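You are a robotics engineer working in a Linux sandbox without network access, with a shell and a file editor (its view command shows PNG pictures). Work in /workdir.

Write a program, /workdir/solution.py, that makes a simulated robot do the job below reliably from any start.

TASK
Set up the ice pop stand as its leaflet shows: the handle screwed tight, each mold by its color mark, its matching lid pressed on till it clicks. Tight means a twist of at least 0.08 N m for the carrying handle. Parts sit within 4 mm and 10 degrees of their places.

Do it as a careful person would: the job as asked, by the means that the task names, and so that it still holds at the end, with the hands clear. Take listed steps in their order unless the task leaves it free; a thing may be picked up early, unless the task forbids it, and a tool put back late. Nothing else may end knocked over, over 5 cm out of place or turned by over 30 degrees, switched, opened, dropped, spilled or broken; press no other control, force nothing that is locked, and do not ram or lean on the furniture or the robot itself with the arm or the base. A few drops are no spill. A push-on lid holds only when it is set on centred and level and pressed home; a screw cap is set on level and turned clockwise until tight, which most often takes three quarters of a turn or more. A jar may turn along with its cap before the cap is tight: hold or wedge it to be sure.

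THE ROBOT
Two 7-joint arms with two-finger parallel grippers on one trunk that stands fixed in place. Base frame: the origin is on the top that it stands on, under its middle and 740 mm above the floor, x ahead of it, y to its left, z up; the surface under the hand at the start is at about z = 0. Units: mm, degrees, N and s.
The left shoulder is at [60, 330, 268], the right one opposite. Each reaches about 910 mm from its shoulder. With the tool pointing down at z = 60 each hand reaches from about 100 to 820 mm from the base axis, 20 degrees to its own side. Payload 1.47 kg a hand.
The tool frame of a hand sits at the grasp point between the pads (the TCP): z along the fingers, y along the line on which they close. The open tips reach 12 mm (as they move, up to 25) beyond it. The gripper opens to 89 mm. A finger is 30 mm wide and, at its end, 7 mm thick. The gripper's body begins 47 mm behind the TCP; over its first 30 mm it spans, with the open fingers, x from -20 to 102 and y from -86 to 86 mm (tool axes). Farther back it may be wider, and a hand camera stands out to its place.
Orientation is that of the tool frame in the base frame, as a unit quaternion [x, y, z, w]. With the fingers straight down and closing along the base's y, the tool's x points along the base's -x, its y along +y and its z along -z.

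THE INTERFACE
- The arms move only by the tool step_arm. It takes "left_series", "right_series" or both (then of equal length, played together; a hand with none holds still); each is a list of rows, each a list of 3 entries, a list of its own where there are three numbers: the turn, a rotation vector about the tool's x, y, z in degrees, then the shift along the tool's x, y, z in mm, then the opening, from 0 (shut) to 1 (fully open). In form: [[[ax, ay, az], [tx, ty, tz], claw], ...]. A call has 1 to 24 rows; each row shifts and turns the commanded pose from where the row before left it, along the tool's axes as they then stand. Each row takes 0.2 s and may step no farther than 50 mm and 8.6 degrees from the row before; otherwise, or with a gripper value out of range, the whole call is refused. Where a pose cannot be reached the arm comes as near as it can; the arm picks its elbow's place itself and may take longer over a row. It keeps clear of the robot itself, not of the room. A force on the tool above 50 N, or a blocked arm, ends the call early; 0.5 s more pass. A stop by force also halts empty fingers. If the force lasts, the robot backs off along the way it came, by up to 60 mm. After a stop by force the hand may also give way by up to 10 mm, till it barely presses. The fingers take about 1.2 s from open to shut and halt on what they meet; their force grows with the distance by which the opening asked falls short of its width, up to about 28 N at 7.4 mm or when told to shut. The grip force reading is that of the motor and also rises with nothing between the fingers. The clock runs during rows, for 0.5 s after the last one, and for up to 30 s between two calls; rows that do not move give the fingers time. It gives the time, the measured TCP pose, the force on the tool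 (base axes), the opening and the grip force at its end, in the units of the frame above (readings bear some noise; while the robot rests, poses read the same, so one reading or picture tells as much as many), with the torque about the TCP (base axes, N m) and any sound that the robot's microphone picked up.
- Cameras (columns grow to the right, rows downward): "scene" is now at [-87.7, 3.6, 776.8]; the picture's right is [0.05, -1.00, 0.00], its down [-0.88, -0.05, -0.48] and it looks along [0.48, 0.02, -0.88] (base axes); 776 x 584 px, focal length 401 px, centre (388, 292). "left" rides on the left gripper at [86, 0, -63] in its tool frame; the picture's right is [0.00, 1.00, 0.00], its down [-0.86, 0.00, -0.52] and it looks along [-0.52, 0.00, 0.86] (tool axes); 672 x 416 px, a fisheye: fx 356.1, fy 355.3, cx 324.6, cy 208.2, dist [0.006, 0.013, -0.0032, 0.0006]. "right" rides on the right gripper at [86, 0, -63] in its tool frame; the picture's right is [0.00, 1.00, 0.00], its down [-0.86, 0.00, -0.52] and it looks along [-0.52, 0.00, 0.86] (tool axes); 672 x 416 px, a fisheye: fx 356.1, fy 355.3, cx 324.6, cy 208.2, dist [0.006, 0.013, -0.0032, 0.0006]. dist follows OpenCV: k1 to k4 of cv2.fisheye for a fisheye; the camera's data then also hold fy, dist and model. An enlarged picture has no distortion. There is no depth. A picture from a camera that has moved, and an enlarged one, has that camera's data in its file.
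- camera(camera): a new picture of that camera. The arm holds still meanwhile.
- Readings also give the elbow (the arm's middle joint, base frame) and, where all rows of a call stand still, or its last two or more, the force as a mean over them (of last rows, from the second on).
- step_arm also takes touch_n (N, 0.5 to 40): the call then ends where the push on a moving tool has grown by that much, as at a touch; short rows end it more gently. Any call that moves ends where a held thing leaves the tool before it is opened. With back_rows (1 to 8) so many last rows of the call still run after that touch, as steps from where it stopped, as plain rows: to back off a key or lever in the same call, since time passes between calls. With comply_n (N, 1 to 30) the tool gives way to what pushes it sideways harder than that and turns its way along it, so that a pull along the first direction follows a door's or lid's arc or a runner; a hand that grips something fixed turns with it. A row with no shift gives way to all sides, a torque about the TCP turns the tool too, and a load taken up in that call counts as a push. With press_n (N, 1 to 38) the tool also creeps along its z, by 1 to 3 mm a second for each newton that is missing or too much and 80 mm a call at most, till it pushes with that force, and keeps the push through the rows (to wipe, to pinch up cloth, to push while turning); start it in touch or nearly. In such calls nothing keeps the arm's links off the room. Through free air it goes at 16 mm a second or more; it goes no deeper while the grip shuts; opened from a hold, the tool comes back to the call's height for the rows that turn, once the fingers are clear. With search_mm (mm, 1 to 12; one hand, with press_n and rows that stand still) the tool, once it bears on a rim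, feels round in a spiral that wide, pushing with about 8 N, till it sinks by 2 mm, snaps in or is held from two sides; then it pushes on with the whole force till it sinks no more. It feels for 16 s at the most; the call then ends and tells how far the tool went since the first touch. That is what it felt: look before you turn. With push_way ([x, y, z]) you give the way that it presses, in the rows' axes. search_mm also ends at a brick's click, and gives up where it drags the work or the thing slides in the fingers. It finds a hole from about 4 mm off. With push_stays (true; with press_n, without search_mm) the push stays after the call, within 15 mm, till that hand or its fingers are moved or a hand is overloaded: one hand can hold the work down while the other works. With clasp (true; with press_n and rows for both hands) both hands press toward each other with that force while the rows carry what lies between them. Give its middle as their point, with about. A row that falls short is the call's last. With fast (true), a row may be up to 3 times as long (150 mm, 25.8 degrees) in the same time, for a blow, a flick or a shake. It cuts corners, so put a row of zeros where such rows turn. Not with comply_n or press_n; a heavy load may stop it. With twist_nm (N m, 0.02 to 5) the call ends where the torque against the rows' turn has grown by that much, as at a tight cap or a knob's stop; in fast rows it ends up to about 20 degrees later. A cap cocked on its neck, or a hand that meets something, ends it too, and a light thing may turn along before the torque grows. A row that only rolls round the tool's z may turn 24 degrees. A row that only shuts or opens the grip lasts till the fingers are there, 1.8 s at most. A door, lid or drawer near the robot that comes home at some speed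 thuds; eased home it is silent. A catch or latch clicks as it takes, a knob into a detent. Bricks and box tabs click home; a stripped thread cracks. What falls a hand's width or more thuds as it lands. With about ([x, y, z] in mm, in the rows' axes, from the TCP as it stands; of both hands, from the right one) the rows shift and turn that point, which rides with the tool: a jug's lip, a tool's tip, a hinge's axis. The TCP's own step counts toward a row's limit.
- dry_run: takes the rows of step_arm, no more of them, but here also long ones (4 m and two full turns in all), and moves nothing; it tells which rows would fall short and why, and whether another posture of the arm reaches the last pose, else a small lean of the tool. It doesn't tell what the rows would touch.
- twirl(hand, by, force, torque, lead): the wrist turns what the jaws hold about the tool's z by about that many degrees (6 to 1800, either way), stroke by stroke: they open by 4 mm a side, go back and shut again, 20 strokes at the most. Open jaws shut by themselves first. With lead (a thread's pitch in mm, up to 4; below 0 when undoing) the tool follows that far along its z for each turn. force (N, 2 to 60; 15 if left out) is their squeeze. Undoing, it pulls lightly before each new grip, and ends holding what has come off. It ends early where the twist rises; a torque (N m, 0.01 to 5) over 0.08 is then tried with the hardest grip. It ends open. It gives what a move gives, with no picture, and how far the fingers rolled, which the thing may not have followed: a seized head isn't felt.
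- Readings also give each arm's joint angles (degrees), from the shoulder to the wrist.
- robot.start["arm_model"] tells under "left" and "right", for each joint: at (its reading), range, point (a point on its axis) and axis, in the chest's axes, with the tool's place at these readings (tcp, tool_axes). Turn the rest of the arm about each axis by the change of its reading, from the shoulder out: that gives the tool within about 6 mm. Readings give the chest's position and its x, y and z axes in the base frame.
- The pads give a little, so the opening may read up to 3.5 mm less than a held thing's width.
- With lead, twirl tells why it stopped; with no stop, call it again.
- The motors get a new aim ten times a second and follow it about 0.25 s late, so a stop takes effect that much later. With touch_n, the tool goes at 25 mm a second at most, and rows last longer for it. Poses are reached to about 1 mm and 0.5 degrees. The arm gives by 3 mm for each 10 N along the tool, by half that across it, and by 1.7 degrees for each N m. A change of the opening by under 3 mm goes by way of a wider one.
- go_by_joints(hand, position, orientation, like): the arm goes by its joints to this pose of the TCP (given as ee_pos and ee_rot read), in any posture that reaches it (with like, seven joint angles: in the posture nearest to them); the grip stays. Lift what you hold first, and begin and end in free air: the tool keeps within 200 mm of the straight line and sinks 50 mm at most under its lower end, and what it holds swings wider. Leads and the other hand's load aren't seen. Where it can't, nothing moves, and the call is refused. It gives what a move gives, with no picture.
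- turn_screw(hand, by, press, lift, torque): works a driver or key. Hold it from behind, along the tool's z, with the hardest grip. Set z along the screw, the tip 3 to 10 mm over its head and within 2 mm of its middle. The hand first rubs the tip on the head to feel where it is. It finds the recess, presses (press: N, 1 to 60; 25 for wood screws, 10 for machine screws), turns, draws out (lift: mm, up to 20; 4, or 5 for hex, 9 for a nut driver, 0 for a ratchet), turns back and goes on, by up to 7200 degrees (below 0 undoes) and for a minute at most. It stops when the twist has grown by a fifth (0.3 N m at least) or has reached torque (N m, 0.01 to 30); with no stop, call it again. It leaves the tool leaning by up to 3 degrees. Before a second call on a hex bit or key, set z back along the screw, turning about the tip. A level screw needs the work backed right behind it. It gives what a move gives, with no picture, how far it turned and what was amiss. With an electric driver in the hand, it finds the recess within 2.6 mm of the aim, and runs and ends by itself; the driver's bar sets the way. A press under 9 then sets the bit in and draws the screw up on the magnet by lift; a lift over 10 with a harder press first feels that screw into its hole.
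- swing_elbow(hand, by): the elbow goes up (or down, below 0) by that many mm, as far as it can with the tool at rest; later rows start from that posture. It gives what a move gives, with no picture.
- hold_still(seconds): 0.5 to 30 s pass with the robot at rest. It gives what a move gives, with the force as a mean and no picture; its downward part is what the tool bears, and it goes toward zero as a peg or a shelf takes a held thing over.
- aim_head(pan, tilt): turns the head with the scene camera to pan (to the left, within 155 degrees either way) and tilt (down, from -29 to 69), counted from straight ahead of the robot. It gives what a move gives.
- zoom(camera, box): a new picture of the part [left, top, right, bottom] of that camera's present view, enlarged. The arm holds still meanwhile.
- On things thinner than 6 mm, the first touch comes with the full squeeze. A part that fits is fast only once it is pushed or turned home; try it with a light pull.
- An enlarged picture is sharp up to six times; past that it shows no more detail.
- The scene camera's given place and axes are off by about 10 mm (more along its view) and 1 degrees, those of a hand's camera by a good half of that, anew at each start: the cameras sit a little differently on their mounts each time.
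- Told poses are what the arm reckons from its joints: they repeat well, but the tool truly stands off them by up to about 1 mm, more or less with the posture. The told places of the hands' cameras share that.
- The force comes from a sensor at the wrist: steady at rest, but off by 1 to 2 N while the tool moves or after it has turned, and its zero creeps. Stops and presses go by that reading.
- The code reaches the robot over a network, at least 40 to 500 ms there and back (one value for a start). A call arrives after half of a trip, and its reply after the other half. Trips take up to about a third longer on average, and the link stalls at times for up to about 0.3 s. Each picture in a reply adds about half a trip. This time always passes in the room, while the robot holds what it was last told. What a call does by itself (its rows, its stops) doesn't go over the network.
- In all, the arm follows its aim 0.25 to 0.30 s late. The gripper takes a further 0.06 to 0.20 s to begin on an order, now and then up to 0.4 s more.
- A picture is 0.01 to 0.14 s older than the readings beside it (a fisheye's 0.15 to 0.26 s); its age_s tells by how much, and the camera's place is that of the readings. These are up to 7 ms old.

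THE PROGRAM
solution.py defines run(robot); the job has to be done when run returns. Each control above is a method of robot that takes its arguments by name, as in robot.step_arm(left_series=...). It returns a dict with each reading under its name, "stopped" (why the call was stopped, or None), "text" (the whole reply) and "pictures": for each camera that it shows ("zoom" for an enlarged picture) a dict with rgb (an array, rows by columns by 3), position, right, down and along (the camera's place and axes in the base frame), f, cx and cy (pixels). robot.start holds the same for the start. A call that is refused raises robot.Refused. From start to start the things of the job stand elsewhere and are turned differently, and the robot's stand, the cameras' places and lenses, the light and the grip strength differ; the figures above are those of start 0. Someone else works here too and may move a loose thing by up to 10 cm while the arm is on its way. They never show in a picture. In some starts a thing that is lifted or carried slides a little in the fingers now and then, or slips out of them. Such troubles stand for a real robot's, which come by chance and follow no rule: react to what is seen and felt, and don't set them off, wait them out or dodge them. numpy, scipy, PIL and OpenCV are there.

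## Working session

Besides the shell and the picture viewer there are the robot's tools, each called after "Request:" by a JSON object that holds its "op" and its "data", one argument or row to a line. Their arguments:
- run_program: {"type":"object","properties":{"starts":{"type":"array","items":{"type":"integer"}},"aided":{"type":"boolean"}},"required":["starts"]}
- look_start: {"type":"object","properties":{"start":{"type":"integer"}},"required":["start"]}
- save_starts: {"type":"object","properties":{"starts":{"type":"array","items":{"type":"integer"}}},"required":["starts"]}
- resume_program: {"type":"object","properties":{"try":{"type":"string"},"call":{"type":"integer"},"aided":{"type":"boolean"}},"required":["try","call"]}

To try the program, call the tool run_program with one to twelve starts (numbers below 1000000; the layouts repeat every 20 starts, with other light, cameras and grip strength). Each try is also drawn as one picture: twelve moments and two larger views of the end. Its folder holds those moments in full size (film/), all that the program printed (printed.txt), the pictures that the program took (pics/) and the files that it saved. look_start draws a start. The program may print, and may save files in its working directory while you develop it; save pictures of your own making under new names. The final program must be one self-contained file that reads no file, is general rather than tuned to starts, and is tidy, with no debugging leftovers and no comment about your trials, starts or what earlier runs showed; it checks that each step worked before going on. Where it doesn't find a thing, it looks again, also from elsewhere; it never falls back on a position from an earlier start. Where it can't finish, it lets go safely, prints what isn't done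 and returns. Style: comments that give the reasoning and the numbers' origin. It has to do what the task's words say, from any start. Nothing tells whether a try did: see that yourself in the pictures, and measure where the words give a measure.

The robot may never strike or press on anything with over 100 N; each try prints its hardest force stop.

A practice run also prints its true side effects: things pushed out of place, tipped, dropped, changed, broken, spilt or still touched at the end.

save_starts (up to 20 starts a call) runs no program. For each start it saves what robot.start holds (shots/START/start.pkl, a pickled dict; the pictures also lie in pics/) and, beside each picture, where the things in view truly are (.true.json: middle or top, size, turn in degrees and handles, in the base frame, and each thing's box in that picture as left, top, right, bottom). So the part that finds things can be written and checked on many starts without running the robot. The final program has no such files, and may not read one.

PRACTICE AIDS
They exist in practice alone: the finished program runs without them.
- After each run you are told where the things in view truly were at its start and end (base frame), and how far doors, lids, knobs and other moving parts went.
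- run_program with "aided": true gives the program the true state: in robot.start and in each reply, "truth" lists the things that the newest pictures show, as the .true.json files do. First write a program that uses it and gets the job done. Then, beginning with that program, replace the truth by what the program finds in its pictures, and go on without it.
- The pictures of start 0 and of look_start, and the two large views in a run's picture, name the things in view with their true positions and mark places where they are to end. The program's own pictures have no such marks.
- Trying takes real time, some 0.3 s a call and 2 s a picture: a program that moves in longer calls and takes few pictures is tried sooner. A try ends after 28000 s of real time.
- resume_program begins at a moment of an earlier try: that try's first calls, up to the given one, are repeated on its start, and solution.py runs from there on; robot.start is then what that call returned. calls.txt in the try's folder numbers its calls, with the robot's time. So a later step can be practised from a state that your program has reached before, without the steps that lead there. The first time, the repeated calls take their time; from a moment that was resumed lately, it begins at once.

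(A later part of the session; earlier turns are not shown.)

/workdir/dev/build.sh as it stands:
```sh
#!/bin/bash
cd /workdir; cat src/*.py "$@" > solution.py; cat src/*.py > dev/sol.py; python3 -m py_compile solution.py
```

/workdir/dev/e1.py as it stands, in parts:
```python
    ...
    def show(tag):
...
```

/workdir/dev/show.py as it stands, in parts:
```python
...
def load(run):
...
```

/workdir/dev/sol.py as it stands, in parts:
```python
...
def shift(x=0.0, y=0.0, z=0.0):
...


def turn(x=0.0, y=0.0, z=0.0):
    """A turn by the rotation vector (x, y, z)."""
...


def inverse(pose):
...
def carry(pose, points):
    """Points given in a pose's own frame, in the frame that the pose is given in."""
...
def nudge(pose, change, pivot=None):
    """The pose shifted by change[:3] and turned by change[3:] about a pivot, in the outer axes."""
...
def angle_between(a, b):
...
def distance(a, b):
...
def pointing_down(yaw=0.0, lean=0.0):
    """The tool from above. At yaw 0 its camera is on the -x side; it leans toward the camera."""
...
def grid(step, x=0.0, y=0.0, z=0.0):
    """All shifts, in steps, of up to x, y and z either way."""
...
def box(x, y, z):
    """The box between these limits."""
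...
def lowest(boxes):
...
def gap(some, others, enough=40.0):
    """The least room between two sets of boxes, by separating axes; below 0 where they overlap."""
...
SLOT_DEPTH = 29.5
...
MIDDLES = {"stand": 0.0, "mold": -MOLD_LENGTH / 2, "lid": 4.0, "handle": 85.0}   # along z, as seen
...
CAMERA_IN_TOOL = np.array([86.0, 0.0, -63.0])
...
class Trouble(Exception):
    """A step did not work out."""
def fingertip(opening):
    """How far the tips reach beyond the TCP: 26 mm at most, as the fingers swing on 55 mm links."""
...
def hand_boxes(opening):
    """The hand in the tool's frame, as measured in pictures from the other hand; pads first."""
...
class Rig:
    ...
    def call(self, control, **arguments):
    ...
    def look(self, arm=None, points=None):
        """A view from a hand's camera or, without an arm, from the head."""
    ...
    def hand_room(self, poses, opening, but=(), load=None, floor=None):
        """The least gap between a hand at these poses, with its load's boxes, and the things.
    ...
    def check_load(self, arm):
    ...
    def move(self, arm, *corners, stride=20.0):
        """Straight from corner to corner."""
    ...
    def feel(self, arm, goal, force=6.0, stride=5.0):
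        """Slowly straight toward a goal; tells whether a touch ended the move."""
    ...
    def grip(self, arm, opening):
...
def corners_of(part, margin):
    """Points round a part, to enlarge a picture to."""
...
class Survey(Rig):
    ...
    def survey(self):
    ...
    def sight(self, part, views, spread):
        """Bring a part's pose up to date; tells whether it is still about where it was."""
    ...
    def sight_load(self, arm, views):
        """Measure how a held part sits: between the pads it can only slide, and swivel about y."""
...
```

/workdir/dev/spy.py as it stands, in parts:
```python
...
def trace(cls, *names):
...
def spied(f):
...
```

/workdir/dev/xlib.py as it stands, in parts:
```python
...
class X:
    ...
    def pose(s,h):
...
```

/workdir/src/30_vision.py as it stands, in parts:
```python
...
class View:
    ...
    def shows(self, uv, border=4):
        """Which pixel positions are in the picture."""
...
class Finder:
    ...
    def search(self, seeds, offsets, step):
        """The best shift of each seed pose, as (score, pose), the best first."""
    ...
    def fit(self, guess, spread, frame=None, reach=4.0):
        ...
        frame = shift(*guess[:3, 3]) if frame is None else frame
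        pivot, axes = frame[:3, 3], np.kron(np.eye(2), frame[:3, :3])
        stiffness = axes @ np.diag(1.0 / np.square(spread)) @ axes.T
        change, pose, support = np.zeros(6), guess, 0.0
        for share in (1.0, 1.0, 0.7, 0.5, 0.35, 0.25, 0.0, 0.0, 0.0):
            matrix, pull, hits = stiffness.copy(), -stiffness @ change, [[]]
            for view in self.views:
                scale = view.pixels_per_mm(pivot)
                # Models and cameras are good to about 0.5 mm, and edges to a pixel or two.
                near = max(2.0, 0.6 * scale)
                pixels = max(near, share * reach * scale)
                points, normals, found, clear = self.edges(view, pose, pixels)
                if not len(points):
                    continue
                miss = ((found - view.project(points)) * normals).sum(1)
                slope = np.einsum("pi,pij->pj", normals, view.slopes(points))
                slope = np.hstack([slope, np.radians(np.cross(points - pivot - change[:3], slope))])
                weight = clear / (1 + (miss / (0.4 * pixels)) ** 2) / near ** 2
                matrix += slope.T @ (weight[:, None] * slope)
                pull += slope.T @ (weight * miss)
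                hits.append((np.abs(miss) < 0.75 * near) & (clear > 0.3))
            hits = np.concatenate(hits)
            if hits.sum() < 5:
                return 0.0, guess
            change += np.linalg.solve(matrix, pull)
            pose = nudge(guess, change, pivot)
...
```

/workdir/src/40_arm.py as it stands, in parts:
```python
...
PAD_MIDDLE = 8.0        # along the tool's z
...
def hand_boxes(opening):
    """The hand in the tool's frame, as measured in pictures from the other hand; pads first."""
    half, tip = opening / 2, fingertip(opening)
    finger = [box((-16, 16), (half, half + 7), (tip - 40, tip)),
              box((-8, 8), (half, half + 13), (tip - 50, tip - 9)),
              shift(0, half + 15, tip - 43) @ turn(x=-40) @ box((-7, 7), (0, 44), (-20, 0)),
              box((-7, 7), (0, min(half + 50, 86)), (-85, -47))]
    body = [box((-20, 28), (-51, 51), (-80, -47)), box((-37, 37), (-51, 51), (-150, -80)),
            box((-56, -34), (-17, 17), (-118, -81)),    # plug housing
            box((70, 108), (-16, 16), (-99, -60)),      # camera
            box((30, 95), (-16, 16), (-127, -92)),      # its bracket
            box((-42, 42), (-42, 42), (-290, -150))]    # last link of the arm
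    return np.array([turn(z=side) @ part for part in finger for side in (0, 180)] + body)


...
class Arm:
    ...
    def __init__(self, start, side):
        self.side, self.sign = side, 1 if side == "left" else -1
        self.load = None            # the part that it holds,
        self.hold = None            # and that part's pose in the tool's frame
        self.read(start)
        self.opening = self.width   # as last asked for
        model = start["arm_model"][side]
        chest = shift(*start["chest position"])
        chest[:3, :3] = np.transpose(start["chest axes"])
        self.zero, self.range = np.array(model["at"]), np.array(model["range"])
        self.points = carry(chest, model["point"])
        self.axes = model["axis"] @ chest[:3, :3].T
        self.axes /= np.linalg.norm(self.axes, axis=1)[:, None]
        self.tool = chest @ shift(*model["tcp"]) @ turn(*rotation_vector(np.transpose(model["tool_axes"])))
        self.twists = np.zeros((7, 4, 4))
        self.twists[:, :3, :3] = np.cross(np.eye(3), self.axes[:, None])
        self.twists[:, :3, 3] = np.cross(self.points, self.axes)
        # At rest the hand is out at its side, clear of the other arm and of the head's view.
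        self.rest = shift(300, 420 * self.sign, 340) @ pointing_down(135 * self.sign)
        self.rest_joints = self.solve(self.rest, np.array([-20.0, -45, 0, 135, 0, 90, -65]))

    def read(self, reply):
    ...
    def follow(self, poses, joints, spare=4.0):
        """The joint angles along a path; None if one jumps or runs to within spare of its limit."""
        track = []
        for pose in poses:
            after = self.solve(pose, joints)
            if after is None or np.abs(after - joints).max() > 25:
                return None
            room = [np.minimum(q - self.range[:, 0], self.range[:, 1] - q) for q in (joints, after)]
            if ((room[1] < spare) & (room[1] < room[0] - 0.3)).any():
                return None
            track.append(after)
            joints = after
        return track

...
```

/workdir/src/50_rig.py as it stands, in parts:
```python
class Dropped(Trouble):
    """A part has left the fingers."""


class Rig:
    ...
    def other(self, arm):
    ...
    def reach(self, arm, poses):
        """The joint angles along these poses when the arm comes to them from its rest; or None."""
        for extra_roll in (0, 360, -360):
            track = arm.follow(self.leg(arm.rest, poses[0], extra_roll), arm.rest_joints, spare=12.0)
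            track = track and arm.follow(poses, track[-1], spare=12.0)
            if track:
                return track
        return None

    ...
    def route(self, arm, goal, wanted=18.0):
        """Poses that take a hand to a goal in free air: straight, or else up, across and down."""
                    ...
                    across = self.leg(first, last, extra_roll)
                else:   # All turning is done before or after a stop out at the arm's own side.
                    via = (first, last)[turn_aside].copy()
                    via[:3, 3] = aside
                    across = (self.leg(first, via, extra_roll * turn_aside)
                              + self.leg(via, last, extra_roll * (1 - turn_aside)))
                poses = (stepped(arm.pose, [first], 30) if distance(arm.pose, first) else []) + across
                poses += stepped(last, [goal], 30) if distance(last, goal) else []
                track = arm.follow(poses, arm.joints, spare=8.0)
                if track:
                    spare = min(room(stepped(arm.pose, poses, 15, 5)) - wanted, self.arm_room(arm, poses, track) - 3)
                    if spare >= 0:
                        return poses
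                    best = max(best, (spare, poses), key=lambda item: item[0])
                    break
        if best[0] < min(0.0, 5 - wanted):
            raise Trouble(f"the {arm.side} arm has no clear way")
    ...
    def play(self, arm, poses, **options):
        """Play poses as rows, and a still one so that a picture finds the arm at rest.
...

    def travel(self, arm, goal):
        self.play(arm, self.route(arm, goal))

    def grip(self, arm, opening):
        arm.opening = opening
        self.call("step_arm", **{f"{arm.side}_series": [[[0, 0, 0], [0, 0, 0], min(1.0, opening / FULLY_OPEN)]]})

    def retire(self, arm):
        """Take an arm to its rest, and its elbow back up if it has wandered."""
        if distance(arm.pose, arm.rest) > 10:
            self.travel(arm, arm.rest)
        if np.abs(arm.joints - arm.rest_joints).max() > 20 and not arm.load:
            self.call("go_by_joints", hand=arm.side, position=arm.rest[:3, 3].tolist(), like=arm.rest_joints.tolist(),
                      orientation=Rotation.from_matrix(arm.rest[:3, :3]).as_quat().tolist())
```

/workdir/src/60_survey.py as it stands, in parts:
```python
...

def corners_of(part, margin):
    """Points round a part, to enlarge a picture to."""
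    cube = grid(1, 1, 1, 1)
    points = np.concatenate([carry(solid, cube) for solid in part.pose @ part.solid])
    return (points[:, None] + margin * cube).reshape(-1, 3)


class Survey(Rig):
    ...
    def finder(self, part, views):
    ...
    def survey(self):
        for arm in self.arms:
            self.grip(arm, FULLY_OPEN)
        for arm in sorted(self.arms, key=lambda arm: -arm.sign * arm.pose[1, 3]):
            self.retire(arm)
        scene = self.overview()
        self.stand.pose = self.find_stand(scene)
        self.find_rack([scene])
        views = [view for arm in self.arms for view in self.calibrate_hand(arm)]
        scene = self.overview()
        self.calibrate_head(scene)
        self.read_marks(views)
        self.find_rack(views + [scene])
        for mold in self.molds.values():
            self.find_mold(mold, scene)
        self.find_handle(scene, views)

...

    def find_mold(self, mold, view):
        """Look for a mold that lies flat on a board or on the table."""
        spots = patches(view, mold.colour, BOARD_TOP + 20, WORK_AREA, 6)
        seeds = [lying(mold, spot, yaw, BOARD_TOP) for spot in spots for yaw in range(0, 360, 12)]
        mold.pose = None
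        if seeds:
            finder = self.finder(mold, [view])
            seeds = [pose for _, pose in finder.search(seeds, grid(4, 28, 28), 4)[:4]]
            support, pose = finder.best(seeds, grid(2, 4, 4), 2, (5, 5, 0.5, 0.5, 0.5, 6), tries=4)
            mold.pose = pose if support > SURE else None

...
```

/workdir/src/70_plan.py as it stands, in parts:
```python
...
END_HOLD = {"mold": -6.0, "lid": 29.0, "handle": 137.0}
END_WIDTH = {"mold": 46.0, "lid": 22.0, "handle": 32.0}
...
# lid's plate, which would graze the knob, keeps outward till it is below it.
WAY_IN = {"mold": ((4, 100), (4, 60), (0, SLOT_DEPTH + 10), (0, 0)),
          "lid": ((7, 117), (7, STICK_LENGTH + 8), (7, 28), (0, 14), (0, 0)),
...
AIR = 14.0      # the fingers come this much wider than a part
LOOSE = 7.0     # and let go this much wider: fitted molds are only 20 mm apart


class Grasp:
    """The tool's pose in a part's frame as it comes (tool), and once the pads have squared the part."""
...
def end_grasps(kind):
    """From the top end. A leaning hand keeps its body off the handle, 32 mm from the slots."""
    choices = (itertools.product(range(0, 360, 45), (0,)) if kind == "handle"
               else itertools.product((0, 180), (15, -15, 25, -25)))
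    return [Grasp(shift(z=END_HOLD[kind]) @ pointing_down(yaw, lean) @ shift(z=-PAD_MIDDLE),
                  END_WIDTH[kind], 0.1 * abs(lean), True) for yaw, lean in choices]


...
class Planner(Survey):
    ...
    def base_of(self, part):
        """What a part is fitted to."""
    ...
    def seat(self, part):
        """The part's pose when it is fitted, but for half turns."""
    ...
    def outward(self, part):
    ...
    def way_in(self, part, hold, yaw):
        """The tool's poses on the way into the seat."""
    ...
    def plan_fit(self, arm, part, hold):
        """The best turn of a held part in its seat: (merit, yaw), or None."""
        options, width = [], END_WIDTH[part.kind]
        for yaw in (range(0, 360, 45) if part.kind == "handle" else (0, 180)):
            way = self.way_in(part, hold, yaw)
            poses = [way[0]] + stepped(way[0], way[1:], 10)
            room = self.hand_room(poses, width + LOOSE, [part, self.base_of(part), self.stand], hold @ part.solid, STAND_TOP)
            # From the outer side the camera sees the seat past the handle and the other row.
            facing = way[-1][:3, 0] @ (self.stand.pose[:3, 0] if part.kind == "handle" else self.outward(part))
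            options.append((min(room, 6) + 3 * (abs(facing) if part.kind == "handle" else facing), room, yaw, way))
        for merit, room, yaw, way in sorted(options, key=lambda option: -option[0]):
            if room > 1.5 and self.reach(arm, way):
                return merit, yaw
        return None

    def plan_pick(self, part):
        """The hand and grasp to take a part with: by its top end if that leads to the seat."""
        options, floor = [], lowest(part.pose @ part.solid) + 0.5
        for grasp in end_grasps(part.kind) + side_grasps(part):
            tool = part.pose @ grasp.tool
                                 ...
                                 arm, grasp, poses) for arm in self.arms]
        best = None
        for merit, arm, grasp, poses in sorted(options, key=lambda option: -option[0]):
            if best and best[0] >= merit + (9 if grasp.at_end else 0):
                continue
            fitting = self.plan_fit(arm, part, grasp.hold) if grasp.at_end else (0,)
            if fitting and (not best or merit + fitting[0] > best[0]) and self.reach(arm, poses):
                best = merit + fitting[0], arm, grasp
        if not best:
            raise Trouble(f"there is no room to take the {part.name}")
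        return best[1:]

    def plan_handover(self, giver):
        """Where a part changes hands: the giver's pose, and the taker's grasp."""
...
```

```bash
cd /workdir && python3 - <<'EOF'
p='/workdir/src/40_arm.py'; s=open(p).read()
s=s.replace("shift(300, 420 * self.sign, 340)","shift(400, 420 * self.sign, 320)").replace("[-20.0, -45, 0, 135, 0, 90, -65]","[-15.0, -25, 0, 125, 0, 80, -60]")
s=s.replace('''    body = [box((-20, 28), (-51, 51), (-80, -47)), box((-37, 37), (-51, 51), (-150, -80)),
''','''    body = [box((-20, 28), (-51, 51), (-80, -47)), box((-28, 32), (-51, 51), (-112, -80)),
            box((-37, 37), (-51, 51), (-150, -112)),
''')
s=s.replace('''            room = [np.minimum(q - self.range[:, 0], self.range[:, 1] - q) for q in (joints, after)]
''','''            room = [np.minimum(q - self.range[:, 0], self.range[:, 1] - q) for q in (joints, after)]
''')
open(p,'w').write(s)
p='/workdir/src/50_rig.py'; s=open(p).read()
s=s.replace('''    def travel(self, arm, goal):
        self.play(arm, self.route(arm, goal))
''','''    def travel(self, arm, goal):
        """Through free air; by way of the rest if the joints have wandered too far for that."""
        try:
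            poses = self.route(arm, goal)
        except Trouble:
            self.retire(arm, always=True)
            poses = self.route(arm, goal)
        self.play(arm, poses)
''')
s=s.replace('''    def retire(self, arm):''','''    def retire(self, arm, always=False):''').replace('''            self.travel(arm, arm.rest)
        if np.abs(arm.joints - arm.rest_joints).max() > 20 and not arm.load:''','''            self.play(arm, self.route(arm, arm.rest))
        if np.abs(arm.joints - arm.rest_joints).max() > (3 if always else 12):''')
s=s.replace("spare=12.0","spare=SPARE_JOINTS").replace("spare=8.0","spare=5.0")
s=s.replace('''class Dropped''','''SPARE_JOINTS = np.array([12, 12, 12, 9, 12, 12, 16])    # degrees that plans leave for corrections


class Dropped''')
open(p,'w').write(s)
p='/workdir/src/70_plan.py'; s=open(p).read()
s=s.replace('''    choices = (itertools.product(range(0, 360, 45), (0,)) if kind == "handle"
               else itertools.product((0, 180), (15, -15, 25, -25)))
    return [Grasp(shift(z=END_HOLD[kind]) @ pointing_down(yaw, lean) @ shift(z=-PAD_MIDDLE),
                  END_WIDTH[kind], 0.1 * abs(lean), True) for yaw, lean in choices]
''','''    choices = {"handle": itertools.product(range(0, 360, 45), (0,), (0,)),
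               "mold": itertools.product((0, 180), (15, 20, -15, -22), (0, 5)),
               "lid": itertools.product((0, 180), (12, 20, -15, -22), (0,))}[kind]
    return [Grasp(shift(z=END_HOLD[kind] + higher) @ pointing_down(yaw, lean) @ shift(z=-PAD_MIDDLE),
                  END_WIDTH[kind], 0.1 * abs(lean) + 0.2 * higher, True) for yaw, lean, higher in choices]
''')
s=s.replace('''"mold": ((4, 100), (4, 60), (0, SLOT_DEPTH + 10), (0, 0)),''','''"mold": ((4, 100), (4, 60), (0, SLOT_DEPTH + 10), (0, 3)),''')
s=s.replace('''        best = None
        for merit, arm, grasp, poses in sorted(options, key=lambda option: -option[0]):
            if best and best[0] >= merit + (9 if grasp.at_end else 0):
                continue
            fitting = self.plan_fit(arm, part, grasp.hold) if grasp.at_end else (0,)
            if fitting and (not best or merit + fitting[0] > best[0]) and self.reach(arm, poses):
                best = merit + fitting[0], arm, grasp
''','''        best, takeovers = None, {}
        for merit, arm, grasp, poses in sorted(options, key=lambda option: -option[0]):
            if best and best[0] >= merit + BEST_FIT:
                break
            if grasp.at_end:
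                fitting = self.plan_fit(arm, part, grasp.hold)
            else:
                if arm not in takeovers:
                    fittings = [self.plan_fit(self.other(arm), part, end.hold) for end in end_grasps(part.kind)]
                    takeovers[arm] = max(filter(None, fittings), default=None)
                fitting = takeovers[arm]
            if fitting and (not best or merit + fitting[0] > best[0]) and self.reach(arm, poses):
                best = merit + fitting[0], arm, grasp
''')
s=s.replace("LOOSE = 7.0 ","BEST_FIT = 9.0  # the merit of a fitting with 6 mm of room all round and a good view\nLOOSE = 7.0 ")
s=s.replace("BEST_FIT = 9.0  # the merit of a fitting with 6 mm of room all round and a good view\nLOOSE = 7.0     # and let go this much wider: fitted molds are only 20 mm apart\n","LOOSE = 7.0     # and let go this much wider: fitted molds are only 20 mm apart\nBEST_FIT = 9.0  # the merit of a fitting with 6 mm of room all round and a good view\n")
open(p,'w').write(s)
EOF
bash dev/build.sh; python3 dev/fake.py 7;  python3 dev/fake.py $(seq 0 19)
```

```text
handle: r yaw-0 lean0 cost0.0 | fit yaw-8 lean0 m9.0 0.2s
yellow mold: l yaw1 lean-8 cost2.0 | ho [320. 154. 203.] yaw90 lean-53 / yaw90 lean53 | fit yaw172 lean15 m8.9 1.2s
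blue mold: l yaw1 lean14 cost1.5 | ho [320. 150. 203.] yaw90 lean-45 / yaw90 lean45 | fit yaw172 lean15 m6.1 1.0s
pink mold: r yaw-0 lean-1 cost0.0 | ho [ 320. -151.  200.] yaw-90 lean-53 / yaw-90 lean53 | fit yaw172 lean15 m6.4 1.1s
purple mold: l yaw1 lean-16 cost1.5 | ho [320. 236. 201.] yaw90 lean-60 / yaw90 lean60 | fit yaw-8 lean15 m7.7 1.1s
black mold: l yaw-0 lean-1 cost0.0 | ho [320. 151. 200.] yaw90 lean-53 / yaw90 lean52 | fit yaw-8 lean15 m6.4 1.7s
green mold: l yaw1 lean-1 cost0.0 | ho [320. 151. 200.] yaw90 lean-53 / yaw90 lean53 | fit yaw-8 lean15 m6.4 1.7s
yellow lid: l yaw-0 lean12 cost1.2 | fit yaw172 lean12 m8.9 0.5s
blue lid: l yaw-0 lean12 cost1.2 | fit yaw172 lean12 m8.9 0.3s
pink lid: l yaw-0 lean12 cost1.2 | fit yaw172 lean12 m8.9 0.2s
purple lid: l yaw-0 lean12 cost1.2 | fit yaw-8 lean12 m8.9 0.2s
black lid: r yaw-0 lean12 cost1.2 | fit yaw-8 lean12 m8.9 0.5s
green lid: r yaw-0 lean12 cost1.2 | fit yaw-8 lean12 m8.9 0.5s
7 ok 433s sim, 10.1s cpu
0 ok 404s sim, 9.2s cpu
1 ok 400s sim, 8.7s cpu
2 ok 414s sim, 6.3s cpu
3 ok 426s sim, 7.5s cpu
4 ok 431s sim, 6.1s cpu
5 ok 408s sim, 8.3s cpu
6 ok 428s sim, 6.0s cpu
7 ok 433s sim, 6.8s cpu
8 ok 407s sim, 6.0s cpu
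9 ok 399s sim, 6.8s cpu
10 ok 419s sim, 7.0s cpu
11 ok 419s sim, 7.4s cpu
12 ok 411s sim, 6.4s cpu
13 ok 429s sim, 7.8s cpu
14 ok 400s sim, 6.5s cpu
15 ok 412s sim, 7.6s cpu
16 ok 421s sim, 6.4s cpu
17 ok 402s sim, 6.2s cpu
18 ok 420s sim, 6.0s cpu
19 ok 427s sim, 6.0s cpu
```

```bash
cd /workdir
cat > src/80_job.py <<'EOF'
# ---------------------------------------------------------------------------
# The job
# ---------------------------------------------------------------------------

FLAT = (3, 3, 0.3, 0.1, 0.1, 3)     # spread of a thing that can only slide on what it stands on
STILL = [[0, 0, 0], [0, 0, 0]]


class Job(Planner):

    # -- Taking parts

    def pick(self, part):
        arm, grasp = self.plan_pick(part)
        self.retire(self.other(arm))
        self.grip(arm, grasp.width + AIR)
        self.travel(arm, shift(z=85) @ part.pose @ grasp.tool)
        # Look from above and once more from just over it: someone may have moved it meanwhile.
        views, spread = [], (3, 3, 1, 0.3, 0.3, 0.1 if part.kind == "handle" else 3)
        for next_height in (42, 0):
            views.append(self.look(arm, corners_of(part, 20)))
            if not self.sight(part, views, spread):
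                part.pose = None
                raise Trouble(f"the {part.name} is no longer there")
            goal = shift(z=next_height) @ part.pose @ grasp.tool
            if next_height:
                self.move(arm, goal)
        self.move(arm, shift(z=36) @ goal)
        self.feel(arm, goal)
        if distance(arm.pose, goal) > 5:
            self.move(arm, shift(z=60) @ arm.pose)
            raise Trouble(f"the fingers met something on their way to the {part.name}")
        self.take(arm, part, grasp)
        self.move(arm, shift(z=90) @ arm.pose)
        return arm

    def take(self, arm, part, grasp):
        """Shut the fingers on a part. They centre and square it; the rest stays as it was."""
        self.grip(arm, 0.0)
        if abs(arm.width - grasp.width) > 4.5:
            width = arm.width
            self.grip(arm, grasp.width + AIR)
            self.move(arm, arm.pose @ shift(z=-50))
            raise Trouble(f"the fingers shut to {width} mm at the {part.name}")
        pads = inverse(grasp.hold) @ shift(z=PAD_MIDDLE)
        off = (inverse(arm.pose) @ part.pose @ pads)[:3, 3] - (0, 0, PAD_MIDDLE)
        arm.load, arm.hold = part, shift(off[0], 0, off[2]) @ grasp.hold
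        part.pose = arm.pose @ arm.hold

    def check_hold(self, arm, views):
        if not self.sight_load(arm, views):
            raise Trouble(f"the {arm.load.name} is not seen in the {arm.side} hand")

    def hand_over(self, giver):
        part, taker = giver.load, self.other(giver)
        place, grasp = self.plan_handover(giver)
        self.travel(giver, place)
        self.grip(taker, grasp.width + AIR + 4)
        self.travel(taker, part.pose @ grasp.tool @ shift(z=-60))
        self.check_hold(giver, [self.look(giver), self.look(taker)])
        goal = part.pose @ grasp.tool
        self.move(taker, goal @ shift(z=-32))
        self.feel(taker, goal)
        if distance(taker.pose, goal) > 5:
            self.move(taker, goal @ shift(z=-60))
            raise Trouble(f"the fingers met the {part.name} on their way round it")
        self.take(taker, part, grasp)
        giver.load = None
        self.grip(giver, giver.width + AIR)
        self.move(giver, giver.pose @ shift(z=-60))
        self.check_load(taker)
        self.retire(giver)
        return taker

    # -- Fitting them

    def line_up(self, arm, yaw, stop):
        """Look at the seat and the held part in one picture; gives the way in as it then is."""
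        part = arm.load
        view = self.look(arm)
        if not self.sight(self.stand, [view], FLAT):
            raise Trouble("the stand is not where it was")
        self.check_hold(arm, [view])
        if part.kind == "lid" and not self.sight(self.base_of(part), [view], (1.5, 1.5, 0.3, 0.3, 0.3, 2)):
            raise Trouble(f"the {part.colour} mold is not seen in its slot")
        return self.way_in(part, arm.hold, yaw)[stop:]

    def let_go(self, arm, up=70):
        part, arm.load = arm.load, None
        self.grip(arm, END_WIDTH[part.kind] + LOOSE)
        self.move(arm, shift(z=30) @ arm.pose, shift(*(4 * self.outward(part) + (0, 0, up))) @ arm.pose)

    def seat_mold(self, arm, yaw):
        mold = arm.load
        self.travel(arm, self.way_in(mold, arm.hold, yaw)[0])
        self.move(arm, *self.line_up(arm, yaw, 0)[1:3])
        above, last = self.line_up(arm, yaw, 2)
        self.move(arm, shift(z=-4) @ above)
        self.feel(arm, last, force=8.0)
        if arm.pose[2, 3] - last[2, 3] > 6:
            self.move(arm, shift(z=60) @ arm.pose)
            raise Trouble(f"the {mold.name} stuck on its way into the slot")
        self.let_go(arm)
        mold.pose, mold.fitted = self.seat(mold), True
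        if not self.sight(mold, [self.look(arm)], (2, 2, 2, 1, 1, 2)):
            raise Trouble(f"the {mold.name} is not seen in its slot")

    def press_lid(self, arm, yaw):
        lid = arm.load
        self.travel(arm, self.way_in(lid, arm.hold, yaw)[0])
        self.move(arm, self.line_up(arm, yaw, 0)[1])
        way = self.line_up(arm, yaw, 1)
        self.move(arm, way[0])
        self.feel(arm, way[1])
        self.move(arm, way[2])
        self.feel(arm, shift(z=-5) @ way[3], force=4.0, stride=2.0)
        print("touch at", (arm.pose - way[3])[:3, 3], arm.force)
        down = (arm.pose[:3, :3].T @ (0, 0, -1)).tolist()
        for force in (5, 10, 15, 20, 25, 30):
            reply = self.call("step_arm", **{f"{arm.side}_series": [STILL + [0.0]] * 4}, press_n=force, push_way=down)
            print("press", force, (arm.pose - way[3])[:3, 3], reply.get(f"{arm.side}_mean force"))
            if "click" in reply["text"]:
                break
        self.let_go(arm)
        lid.pose, lid.fitted = self.seat(lid), True
        if not self.sight(lid, [self.look(arm)], (2, 2, 2, 1, 1, 2)):
            raise Trouble(f"the {lid.name} is not seen on its mold")

    def hold_stand(self, helper, worker_poses):
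        """Press on one end of the stand with shut fingers, leaning well away from the handle."""
        options = []
        for end, yaw, lean in itertools.product((1, -1), (0, 25, -25), (50, 42)):
            corner = shift(16, 0, fingertip(0))     # of the tips, it touches first
            tool = self.stand.pose @ shift(0, 80 * end) @ turn(z=90 * end + yaw) @ pointing_down(0, -lean) @ inverse(turn(z=180) @ corner @ turn(z=180))
            poses = [shift(z=up) @ tool for up in (70, 40, 10)]
            room = min(self.hand_room(poses, 0, [self.stand, self.handle], floor=0),
                       gap(np.array(poses)[:, None] @ hand_boxes(0), np.array(worker_poses)[:, None] @ hand_boxes(48)))
            options.append((min(room, 12) - 0.1 * abs(yaw) + 0.05 * helper.sign * tool[1, 3], room, tool))
        for _, room, tool in sorted(options, key=lambda option: -option[0]):
            if room > 5 and self.reach(helper, [shift(z=70) @ tool, tool]):
                break
        else:
            raise Trouble("there is no room to hold the stand")
        self.grip(helper, 0.0)
        self.travel(helper, shift(z=70) @ tool)
        self.move(helper, shift(z=12) @ tool)
        if not self.feel(helper, shift(z=-6) @ tool, force=3.0, stride=2.0):
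            raise Trouble("the fingers did not meet the stand")
        self.call("step_arm", **{f"{helper.side}_series": [STILL + [0.0]] * 4}, press_n=10, push_stays=True,
                  push_way=(helper.pose[:3, :3].T @ (0, 0, -1)).tolist())

    def screw_handle(self, arm, yaw):
        handle, helper = arm.load, self.other(arm)
        way = self.way_in(handle, arm.hold, yaw)
        self.hold_stand(helper, [way[-1] @ turn(z=roll) for roll in range(0, 360, 15)])
        self.travel(arm, way[0])
        self.move(arm, self.line_up(arm, yaw, 0)[1])
        near = carry(self.stand.pose, grid(1, 1, 1, 1) * (22, 22, 30) + (0, 0, 25))
        for _ in range(2):
            views = [self.look(arm), self.look(arm, near), self.look(helper, near)]
            self.sight(self.stand, views[:1], FLAT)
            self.check_hold(arm, views)
            way = self.way_in(handle, arm.hold, yaw)
            self.move(arm, way[1])
        self.feel(arm, way[2], force=3.0, stride=2.0)
        print("touch at", (arm.pose - way[2])[:3, 3], arm.force)
        self.look(helper, near)
        for _ in range(4):
            reply = self.call("twirl", hand=arm.side, by=720, force=15, torque=0.15, lead=1.25)
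            print("twirl", (arm.pose - way[2])[:3, 3], arm.force)
            self.look(helper, near)
            if reply["stopped"]:
                break
        self.let_go(arm)
        handle.pose, handle.fitted = self.seat(handle), True
        self.move(helper, shift(z=70) @ helper.pose)
        self.retire(arm)
        self.retire(helper)

    def fit(self, part):
        arm = self.pick(part)
        fitting = self.plan_fit(arm, part, arm.hold)
        if not fitting:
            arm = self.hand_over(arm)
            fitting = self.plan_fit(arm, part, arm.hold)
        {"handle": self.screw_handle, "mold": self.seat_mold, "lid": self.press_lid}[part.kind](arm, fitting[1])


def run(robot):
    job = Job(robot)
    job.survey()
    for part in job.parts[1:]:
        job.fit(part)
EOF
python3 - <<'EOF'
p='/workdir/src/80_job.py'; s=open(p).read()
s=s.replace('''            corner = shift(16, 0, fingertip(0))     # of the tips, it touches first
            tool = self.stand.pose @ shift(0, 80 * end) @ turn(z=90 * end + yaw) @ pointing_down(0, -lean) @ inverse(turn(z=180) @ corner @ turn(z=180))
''','''            # The camera is on the upper, inner side; the tips' outer corner touches.
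            tool = (self.stand.pose @ shift(0, 80 * end) @ turn(z=90 * end + yaw) @ pointing_down(0, -lean)
                    @ shift(16, 0, -fingertip(0)))
''')
open(p,'w').write(s)
p='/workdir/src/70_plan.py'; s=open(p).read()
s=s.replace('''        options, width = [], END_WIDTH[part.kind]
''','''        if angle_between(hold[:3, 2], (0, 0, -1)) > 40:
            return None
        options, width = [], END_WIDTH[part.kind]
''')
open(p,'w').write(s)
EOF
cat > dev/full.py <<'EOF'
trace(Job, 'pick', 'hand_over', 'seat_mold', 'press_lid', 'screw_handle', 'hold_stand', 'hunt', 'put_down')
run = spied(run)
EOF
bash dev/build.sh dev/spy.py dev/full.py; python3 - <<'EOF'
import sys; sys.path.insert(0,'/workdir/dev')
from t1 import *
t=shift(0,80,37)@turn(z=90)@pointing_down(0,-50)@shift(16,0,-fingertip(0)); print(t, lowest(t@hand_boxes(0)), carry(t,CAMERA_IN_TOOL))
EOF
```

```text
[[-0.   -1.   -0.    0.  ]
 [-0.64  0.   -0.77 89.  ]
 [ 0.77  0.   -0.64 65.44]
 [ 0.    0.    0.    1.  ]] 37.0 [  0.    81.98 171.81]
```

Request:
{"op": "run_program", "data": {
  "starts": [6],
  "aided": true
}}

```text
start 6: the program ran to its end; ended at 81 s after 39 calls; force stops 0; side effects: pop handle is still touched; picture: runs/012_start6/film.png
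truly, at the start (base frame, mm): pop stand middle [303.0, -7.0, 25.0], turned -90.0 degrees; pop mold middle [267.0, 203.0, 21.0], turned -93.0 degrees; pop mold middle [391.0, 195.0, 21.0], turned -93.0 degrees; pop mold middle [332.0, 285.0, 21.0], turned -93.0 degrees; pop mold middle [446.0, 278.0, 21.0], turned -93.0 degrees; pop mold middle [286.0, -170.0, 21.0], turned -90.0 degrees; pop mold middle [371.0, -256.0, 21.0], turned -90.0 degrees; stick lid middle [410.0, 83.0, 71.0], turned -90.0 degrees; stick lid middle [410.0, 7.0, 71.0], turned -90.0 degrees; stick lid middle [410.0, -69.0, 71.0], turned -90.0 degrees; stick lid middle [478.0, 83.0, 71.0], turned -90.0 degrees; stick lid middle [478.0, 7.0, 71.0], turned -90.0 degrees; stick lid middle [478.0, -69.0, 71.0], turned -90.0 degrees; carrying handle middle [466.0, -192.0, 82.0], turned 16.0 degrees; lid rack middle [449.0, 7.0, 40.0], turned -90.0 degrees; ice pop leaflet middle [620.0, -7.0, 133.0], turned -90.0 degrees
truly, at the end (base frame, mm): pop stand middle [303.0, -7.0, 25.0], turned -90.0 degrees; pop mold middle [267.0, 203.0, 21.0], turned -93.0 degrees; pop mold middle [391.0, 195.0, 21.0], turned -93.0 degrees; pop mold middle [332.0, 285.0, 21.0], turned -93.0 degrees; pop mold middle [446.0, 278.0, 21.0], turned -93.0 degrees; pop mold middle [286.0, -170.0, 21.0], turned -90.0 degrees; pop mold middle [371.0, -256.0, 21.0], turned -90.0 degrees; stick lid middle [410.0, 83.0, 71.0], turned -90.0 degrees; stick lid middle [410.0, 7.0, 71.0], turned -90.0 degrees; stick lid middle [410.0, -69.0, 71.0], turned -90.0 degrees; stick lid middle [478.0, 83.0, 71.0], turned -90.0 degrees; stick lid middle [478.0, 7.0, 71.0], turned -90.0 degrees; stick lid middle [478.0, -69.0, 71.0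], turned -90.0 degrees; carrying handle middle [466.0, -192.0, 172.0], turned 16.0 degrees; handle board middle [374.0, -213.0, 16.0], turned -90.0 degrees; ice pop leaflet middle [620.0, -7.0, 133.0], turned -90.0 degrees
(s1) s0.87 [442.5   6.5  80. ] h-0  0.7s
   fit18 lid yellow v9(s9) s0.87 [477.2  82.3  80.1] h-1 err[-0.7 -0.7  0.1] tilt 0/0 0.3s
   fit19 lid blue v9(s9) s0.94 [476.3 -69.3  80.2] h-0 err[-1.7 -0.3  0.2] tilt 0/0 0.4s
   fit20 lid pink v9(s9) s0.84 [409.5   6.8  80. ] h0 err[-0.4 -0.2  0. ] tilt 0/0 0.4s
   fit21 lid purple v9(s9) s0.90 [476.8   6.4  80.2] h-1 err[-1.2 -0.5  0.2] tilt 0/0 0.4s
   fit22 lid black v9(s9) s0.78 [409.2 -69.1  79.5] h-0 err[-0.7 -0.1 -0.5] tilt 1/0 0.5s
   fit23 lid green v9(s9) s0.94 [409.7  82.7  79.9] h-0 err[-0.3 -0.3 -0.1] tilt 0/0 0.5s
   fit24 mold yellow v9(s1) s0.75 [348.5 195.9  22. ] h-3 err[-0.1 -1.6  0. ] tilt 89/89 0.1s
   fit25 mold blue v9(s1) s0.88 [404.6 279.4  22. ] h-3 err[ 1.  -0.7 -0. ] tilt 89/89 0.1s
   fit26 mold pink v9(s1) s0.77 [ 326.9 -254.6   22. ] h0 err[-1.7  1.5 -0. ] tilt 89/89 0.1s
   fit27 mold purple v9(s1) s1.00 [224.7 204.6  22. ] h-3 err[ 0.1 -0.4 -0. ] tilt 89/89 0.1s
   fit28 mold black v9(s1) s0.67 [ 325.5 -173.4   22. ] h177 err[-3. -1. -0.] tilt 89/89 0.0s
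   fit29 mold green v9(s1) s1.00 [289.8 286.6  22. ] h-3 err[ 0.2 -0.5 -0. ] tilt 89/89 0.1s
   fit30 handle None v9(s9) s0.79 [ 465.7 -192.3    9.9] h-0 err[-0.3 -0.3 -0.6] tilt 0/0 0.7s
[30 t57] pick handle
   fit31 handle None v10(r1) s0.91 [ 466.4 -192.    10.3] h-0 err[ 0.3 -0.  -0.2] tilt 0/0 0.1s
   fit32 handle None v11(r2) s0.83 [ 467.5 -190.7   10.2] h0 err[ 0.8  0.5 -0.3] tilt 1/0 0.1s
[39 t81] screw_handle right 
[39 t81] hold_stand left 
Traceback (most recent call last):
  File "solution.py", line 1437, in run
    try: f(SpyRobot(robot))
         ~^^^^^^^^^^^^^^^^^
  File "solution.py", line 1362, in run
    job.fit(part)
    ~~~~~~~^^^^^^
  File "solution.py", line 1355, in fit
    {"handle": self.screw_handle, "mold": self.seat_mold, "lid": self.press_lid}[part.kind](arm, fitting[1])
    ~~~~~~~~~~~~~~~~~~~~~~~~~~~~~~~~~~~~~~~~~~~~~~~~~~~~~~~~~~~~~~~~~~~~~~~~~~~~~~~~~~~~~~~^^^^^^^^^^^^^^^^^
  File "solution.py", line 1378, in g
    r = f(*a, **k)
  File "solution.py", line 1324, in screw_handle
    self.hold_stand(helper, [way[-1] @ turn(z=roll) for roll in range(0, 360, 15)])
    ~~~~~~~~~~~~~~~^^^^^^^^^^^^^^^^^^^^^^^^^^^^^^^^^^^^^^^^^^^^^^^^^^^^^^^^^^^^^^^^
  File "solution.py", line 1378, in g
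    r = f(*a, **k)
  File "solution.py", line 1312, in hold_stand
    raise Trouble("there is no room to hold the stand")
<run_path>.Trouble: there is no room to hold the stand
END calls 39 views 12 t 81 cpu 14 real 120
```

```bash
cd /workdir && python3 - <<'EOF'
p='/workdir/src/80_job.py'; s=open(p).read()
s=s.replace("gap(np.array(poses)[:, None] @ hand_boxes(0), np.array(worker_poses)","gap(tool @ hand_boxes(0), np.array(worker_poses)")
s=s.replace('''        views, spread = [], (3, 3, 1, 0.3, 0.3, 0.1 if part.kind == "handle" else 3)
''','''        views, spread = [], (3, 3, 1, 0.1, 0.1, 0.1 if part.kind == "handle" else 3)
''')
s=s.replace('''            if not self.sight(part, views, spread):
                part.pose = None
                raise Trouble(f"the {part.name} is no longer there")
''','''            if not self.sight(part, views, spread):
                part.pose = None
                raise Trouble(f"the {part.name} is no longer there")
''')
open(p,'w').write(s)
p='/workdir/src/30_vision.py'; s=open(p).read()
s=s.replace('''                # Models and cameras are good to about 0.5 mm, and edges to a pixel or two.
                near = max(2.0, 0.6 * scale)
''','''                near = max(2.0, 0.6 * scale)
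                # Neighbouring points err together: 8 mm of outline make one measure, which is
                # good to 0.25 mm and a thousandth of the distance.
                trust = 3.0 / (8 * scale) / (scale * (0.25 + np.linalg.norm(pivot - view.origin) / 1000)) ** 2
''').replace("weight = clear / (1 + (miss / (0.4 * pixels)) ** 2) / near ** 2","weight = trust * clear / (1 + (miss / (0.4 * pixels)) ** 2)")
open(p,'w').write(s)
p='/workdir/src/60_survey.py'; s=open(p).read()
s=s.replace('''            self.find_mold(mold, scene)
''','''            self.find_mold(mold, scene, views)
''').replace("def find_mold(self, mold, view):","def find_mold(self, mold, view, more=()):").replace('''            finder = self.finder(mold, [view])
            seeds = [pose for _, pose in finder.search(seeds, grid(4, 28, 28), 4)[:4]]
            support, pose = finder.best(seeds, grid(2, 4, 4), 2, (5, 5, 0.5, 0.5, 0.5, 6), tries=4)
''','''            seeds = [pose for _, pose in self.finder(mold, [view]).search(seeds, grid(4, 28, 28), 4)[:2]]
            seeds += [end_for_end(pose) for pose in seeds]
            support, pose = self.finder(mold, [view, *more]).best(seeds, grid(2, 4, 4), 2, (5, 5, 0.5, 0.1, 0.1, 6), tries=4)
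''').replace('''def corners_of(''','''def end_for_end(pose):
    """A lying mold turned round: from afar, its taper hardly shows."""
    return nudge(pose, np.array([0, 0, 0, 0, 0, 180.0]), carry(pose, (0, 0, MIDDLES["mold"])))


def corners_of(''')
open(p,'w').write(s)
EOF
bash dev/build.sh dev/spy.py dev/full.py
```

```text
(no output)
```

Request:
{"op": "run_program", "data": {
  "starts": [6],
  "aided": true
}}

```text
start 6: the program ran to its end; ended at 240 s after 82 calls; force stops 0; side effects: pop mold yellow is still touched; picture: runs/013_start6/film.png
truly, at the start (base frame, mm): pop stand middle [303.0, -7.0, 25.0], turned -90.0 degrees; pop mold middle [267.0, 203.0, 21.0], turned -93.0 degrees; pop mold middle [391.0, 195.0, 21.0], turned -93.0 degrees; pop mold middle [332.0, 285.0, 21.0], turned -93.0 degrees; pop mold middle [446.0, 278.0, 21.0], turned -93.0 degrees; pop mold middle [286.0, -170.0, 21.0], turned -90.0 degrees; pop mold middle [371.0, -256.0, 21.0], turned -90.0 degrees; stick lid middle [410.0, 83.0, 71.0], turned -90.0 degrees; stick lid middle [410.0, 7.0, 71.0], turned -90.0 degrees; stick lid middle [410.0, -69.0, 71.0], turned -90.0 degrees; stick lid middle [478.0, 83.0, 71.0], turned -90.0 degrees; stick lid middle [478.0, 7.0, 71.0], turned -90.0 degrees; stick lid middle [478.0, -69.0, 71.0], turned -90.0 degrees; carrying handle middle [466.0, -192.0, 82.0], turned 16.0 degrees; lid rack middle [449.0, 7.0, 40.0], turned -90.0 degrees; ice pop leaflet middle [620.0, -7.0, 133.0], turned -90.0 degrees
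truly, at the end (base frame, mm): pop stand middle [303.0, -7.0, 25.0], turned -90.0 degrees; pop mold middle [267.0, 203.0, 21.0], turned -93.0 degrees; pop mold middle [320.0, 210.0, 199.0], turned -31.0 degrees; pop mold middle [332.0, 285.0, 21.0], turned -93.0 degrees; pop mold middle [446.0, 278.0, 21.0], turned -93.0 degrees; pop mold middle [286.0, -170.0, 21.0], turned -90.0 degrees; pop mold middle [371.0, -256.0, 21.0], turned -90.0 degrees; stick lid middle [410.0, 83.0, 71.0], turned -90.0 degrees; stick lid middle [410.0, 7.0, 71.0], turned -90.0 degrees; stick lid middle [410.0, -69.0, 71.0], turned -90.0 degrees; stick lid middle [478.0, 83.0, 71.0], turned -90.0 degrees; stick lid middle [478.0, 7.0, 71.0], turned -90.0 degrees; stick lid middle [478.0, -69.0, 71.0], turned -90.0 degrees; carrying handle middle [303.0, -7.0, 109.0], turned 16.0 degrees; mold board middle [356.0, 240.0, 16.0], turned -93.0 degrees; lid rack middle [449.0, 7.0, 40.0], turned -90.0 degrees
 
[39 t82] hold_stand left 
   [43 t91] step_arm left [303.4  80.8  64.3] F[0.2 0.2 0.3] w0.0 stopped in row 10 (left hand): the force on the tool changed by as much as was asked; the commanded pose now l 
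   fit33 stand any v12(r1) s0.89 [302.7  -7.2  37.1] h0 err[-0.3 -0.2 -0.4] tilt 0/0 0.1s
   fit34 handle None v12(r1) s0.91 [302.9  -6.1 106.8] h135 err[-0.2 -0.6  0.3] tilt 0/1 0.0s
   fit35 stand any v13(r1) s0.93 [302.8  -7.2  37.1] h-0 err[-0.2 -0.2 -0.4] tilt 0/0 0.1s
   fit36 handle None v15(l3) s0.98 [301.4  -6.7  56.6] h135 err[-1.3 -0.1 -0.9] tilt 0/0 0.4s
   fit37 stand any v16(r1) s0.94 [303.   -7.4  37.1] h-0 err[ 0.  -0.4 -0.4] tilt 0/0 0.1s
   fit38 handle None v18(l3) s0.99 [302.5  -8.   56.6] h135 err[-1.3 -0.7 -0.9] tilt 0/0 0.4s
   [57 t107] step_arm right [303.6  -6.9 194.1] F[-0.5 -0.2 -0.6] w31.6 stopped in row 7 (right hand): the force on the tool changed by as much as was asked; the commanded pose now l 
touch at [-0.3  0.2 11.1] [-0.5 -0.2 -0.6]
   [59 t160] twirl right [303.3  -6.7 192.2] F[-0.1  0.   0.1] w47.5  fingers rolled: 720.0 | strokes: 6
twirl [-0.6  0.4  9.2] [-0.1  0.   0.1]
   [61 t202] twirl right [303.1  -6.1 190.7] F[ 0.1 -0.2  0.3] w47.5 the twist at the wrist rose to the torque asked for fingers rolled: 448.0 | strokes: 5
twirl [-0.8  1.   7.7] [ 0.1 -0.2  0.3]
[68 t215] pick yellow mold
   fit39 mold yellow v22(l1) s0.92 [348.  197.5  22.4] h-3 err[-0.6 -0.1  0.4] tilt 89/89 0.1s
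   fit40 mold yellow v23(l2) s0.91 [348.1 197.3  22.5] h-3 err[-0.5 -0.2  0.4] tilt 89/89 0.1s
[77 t230] hand_over left
   fit41 mold yellow v25(r2) s0.43 [308.9 185.4 232.3] h65 err[-0.1 -0.5 -0. ] tilt 38/38 0.1s
   fit42 mold yellow v25(r2) s0.37 [309.3 186.4 232.6] h65 err[0.2 0.1 0. ] tilt 38/38 0.3s
Traceback (most recent call last):
  File "solution.py", line 1444, in run
    try: f(SpyRobot(robot))
         ~^^^^^^^^^^^^^^^^^
  File "solution.py", line 1369, in run
    job.fit(part)
    ~~~~~~~^^^^^^
  File "solution.py", line 1360, in fit
    arm = self.hand_over(arm)
  File "solution.py", line 1385, in g
    r = f(*a, **k)
  File "solution.py", line 1235, in hand_over
    self.check_hold(giver, [self.look(giver), self.look(taker)])
    ~~~~~~~~~~~~~~~^^^^^^^^^^^^^^^^^^^^^^^^^^^^^^^^^^^^^^^^^^^^^
  File "solution.py", line 1227, in check_hold
    raise Trouble(f"the {arm.load.name} is not seen in the {arm.side} hand")
<run_path>.Trouble: the yellow mold is not seen in the left hand
END calls 82 views 26 t 240 cpu 18 real 405
```

```bash
cd /workdir && python3 dev/show.py 013 s420 F41 v15 v19 v20 v21 f39 f34
```

```text
(no output)
```

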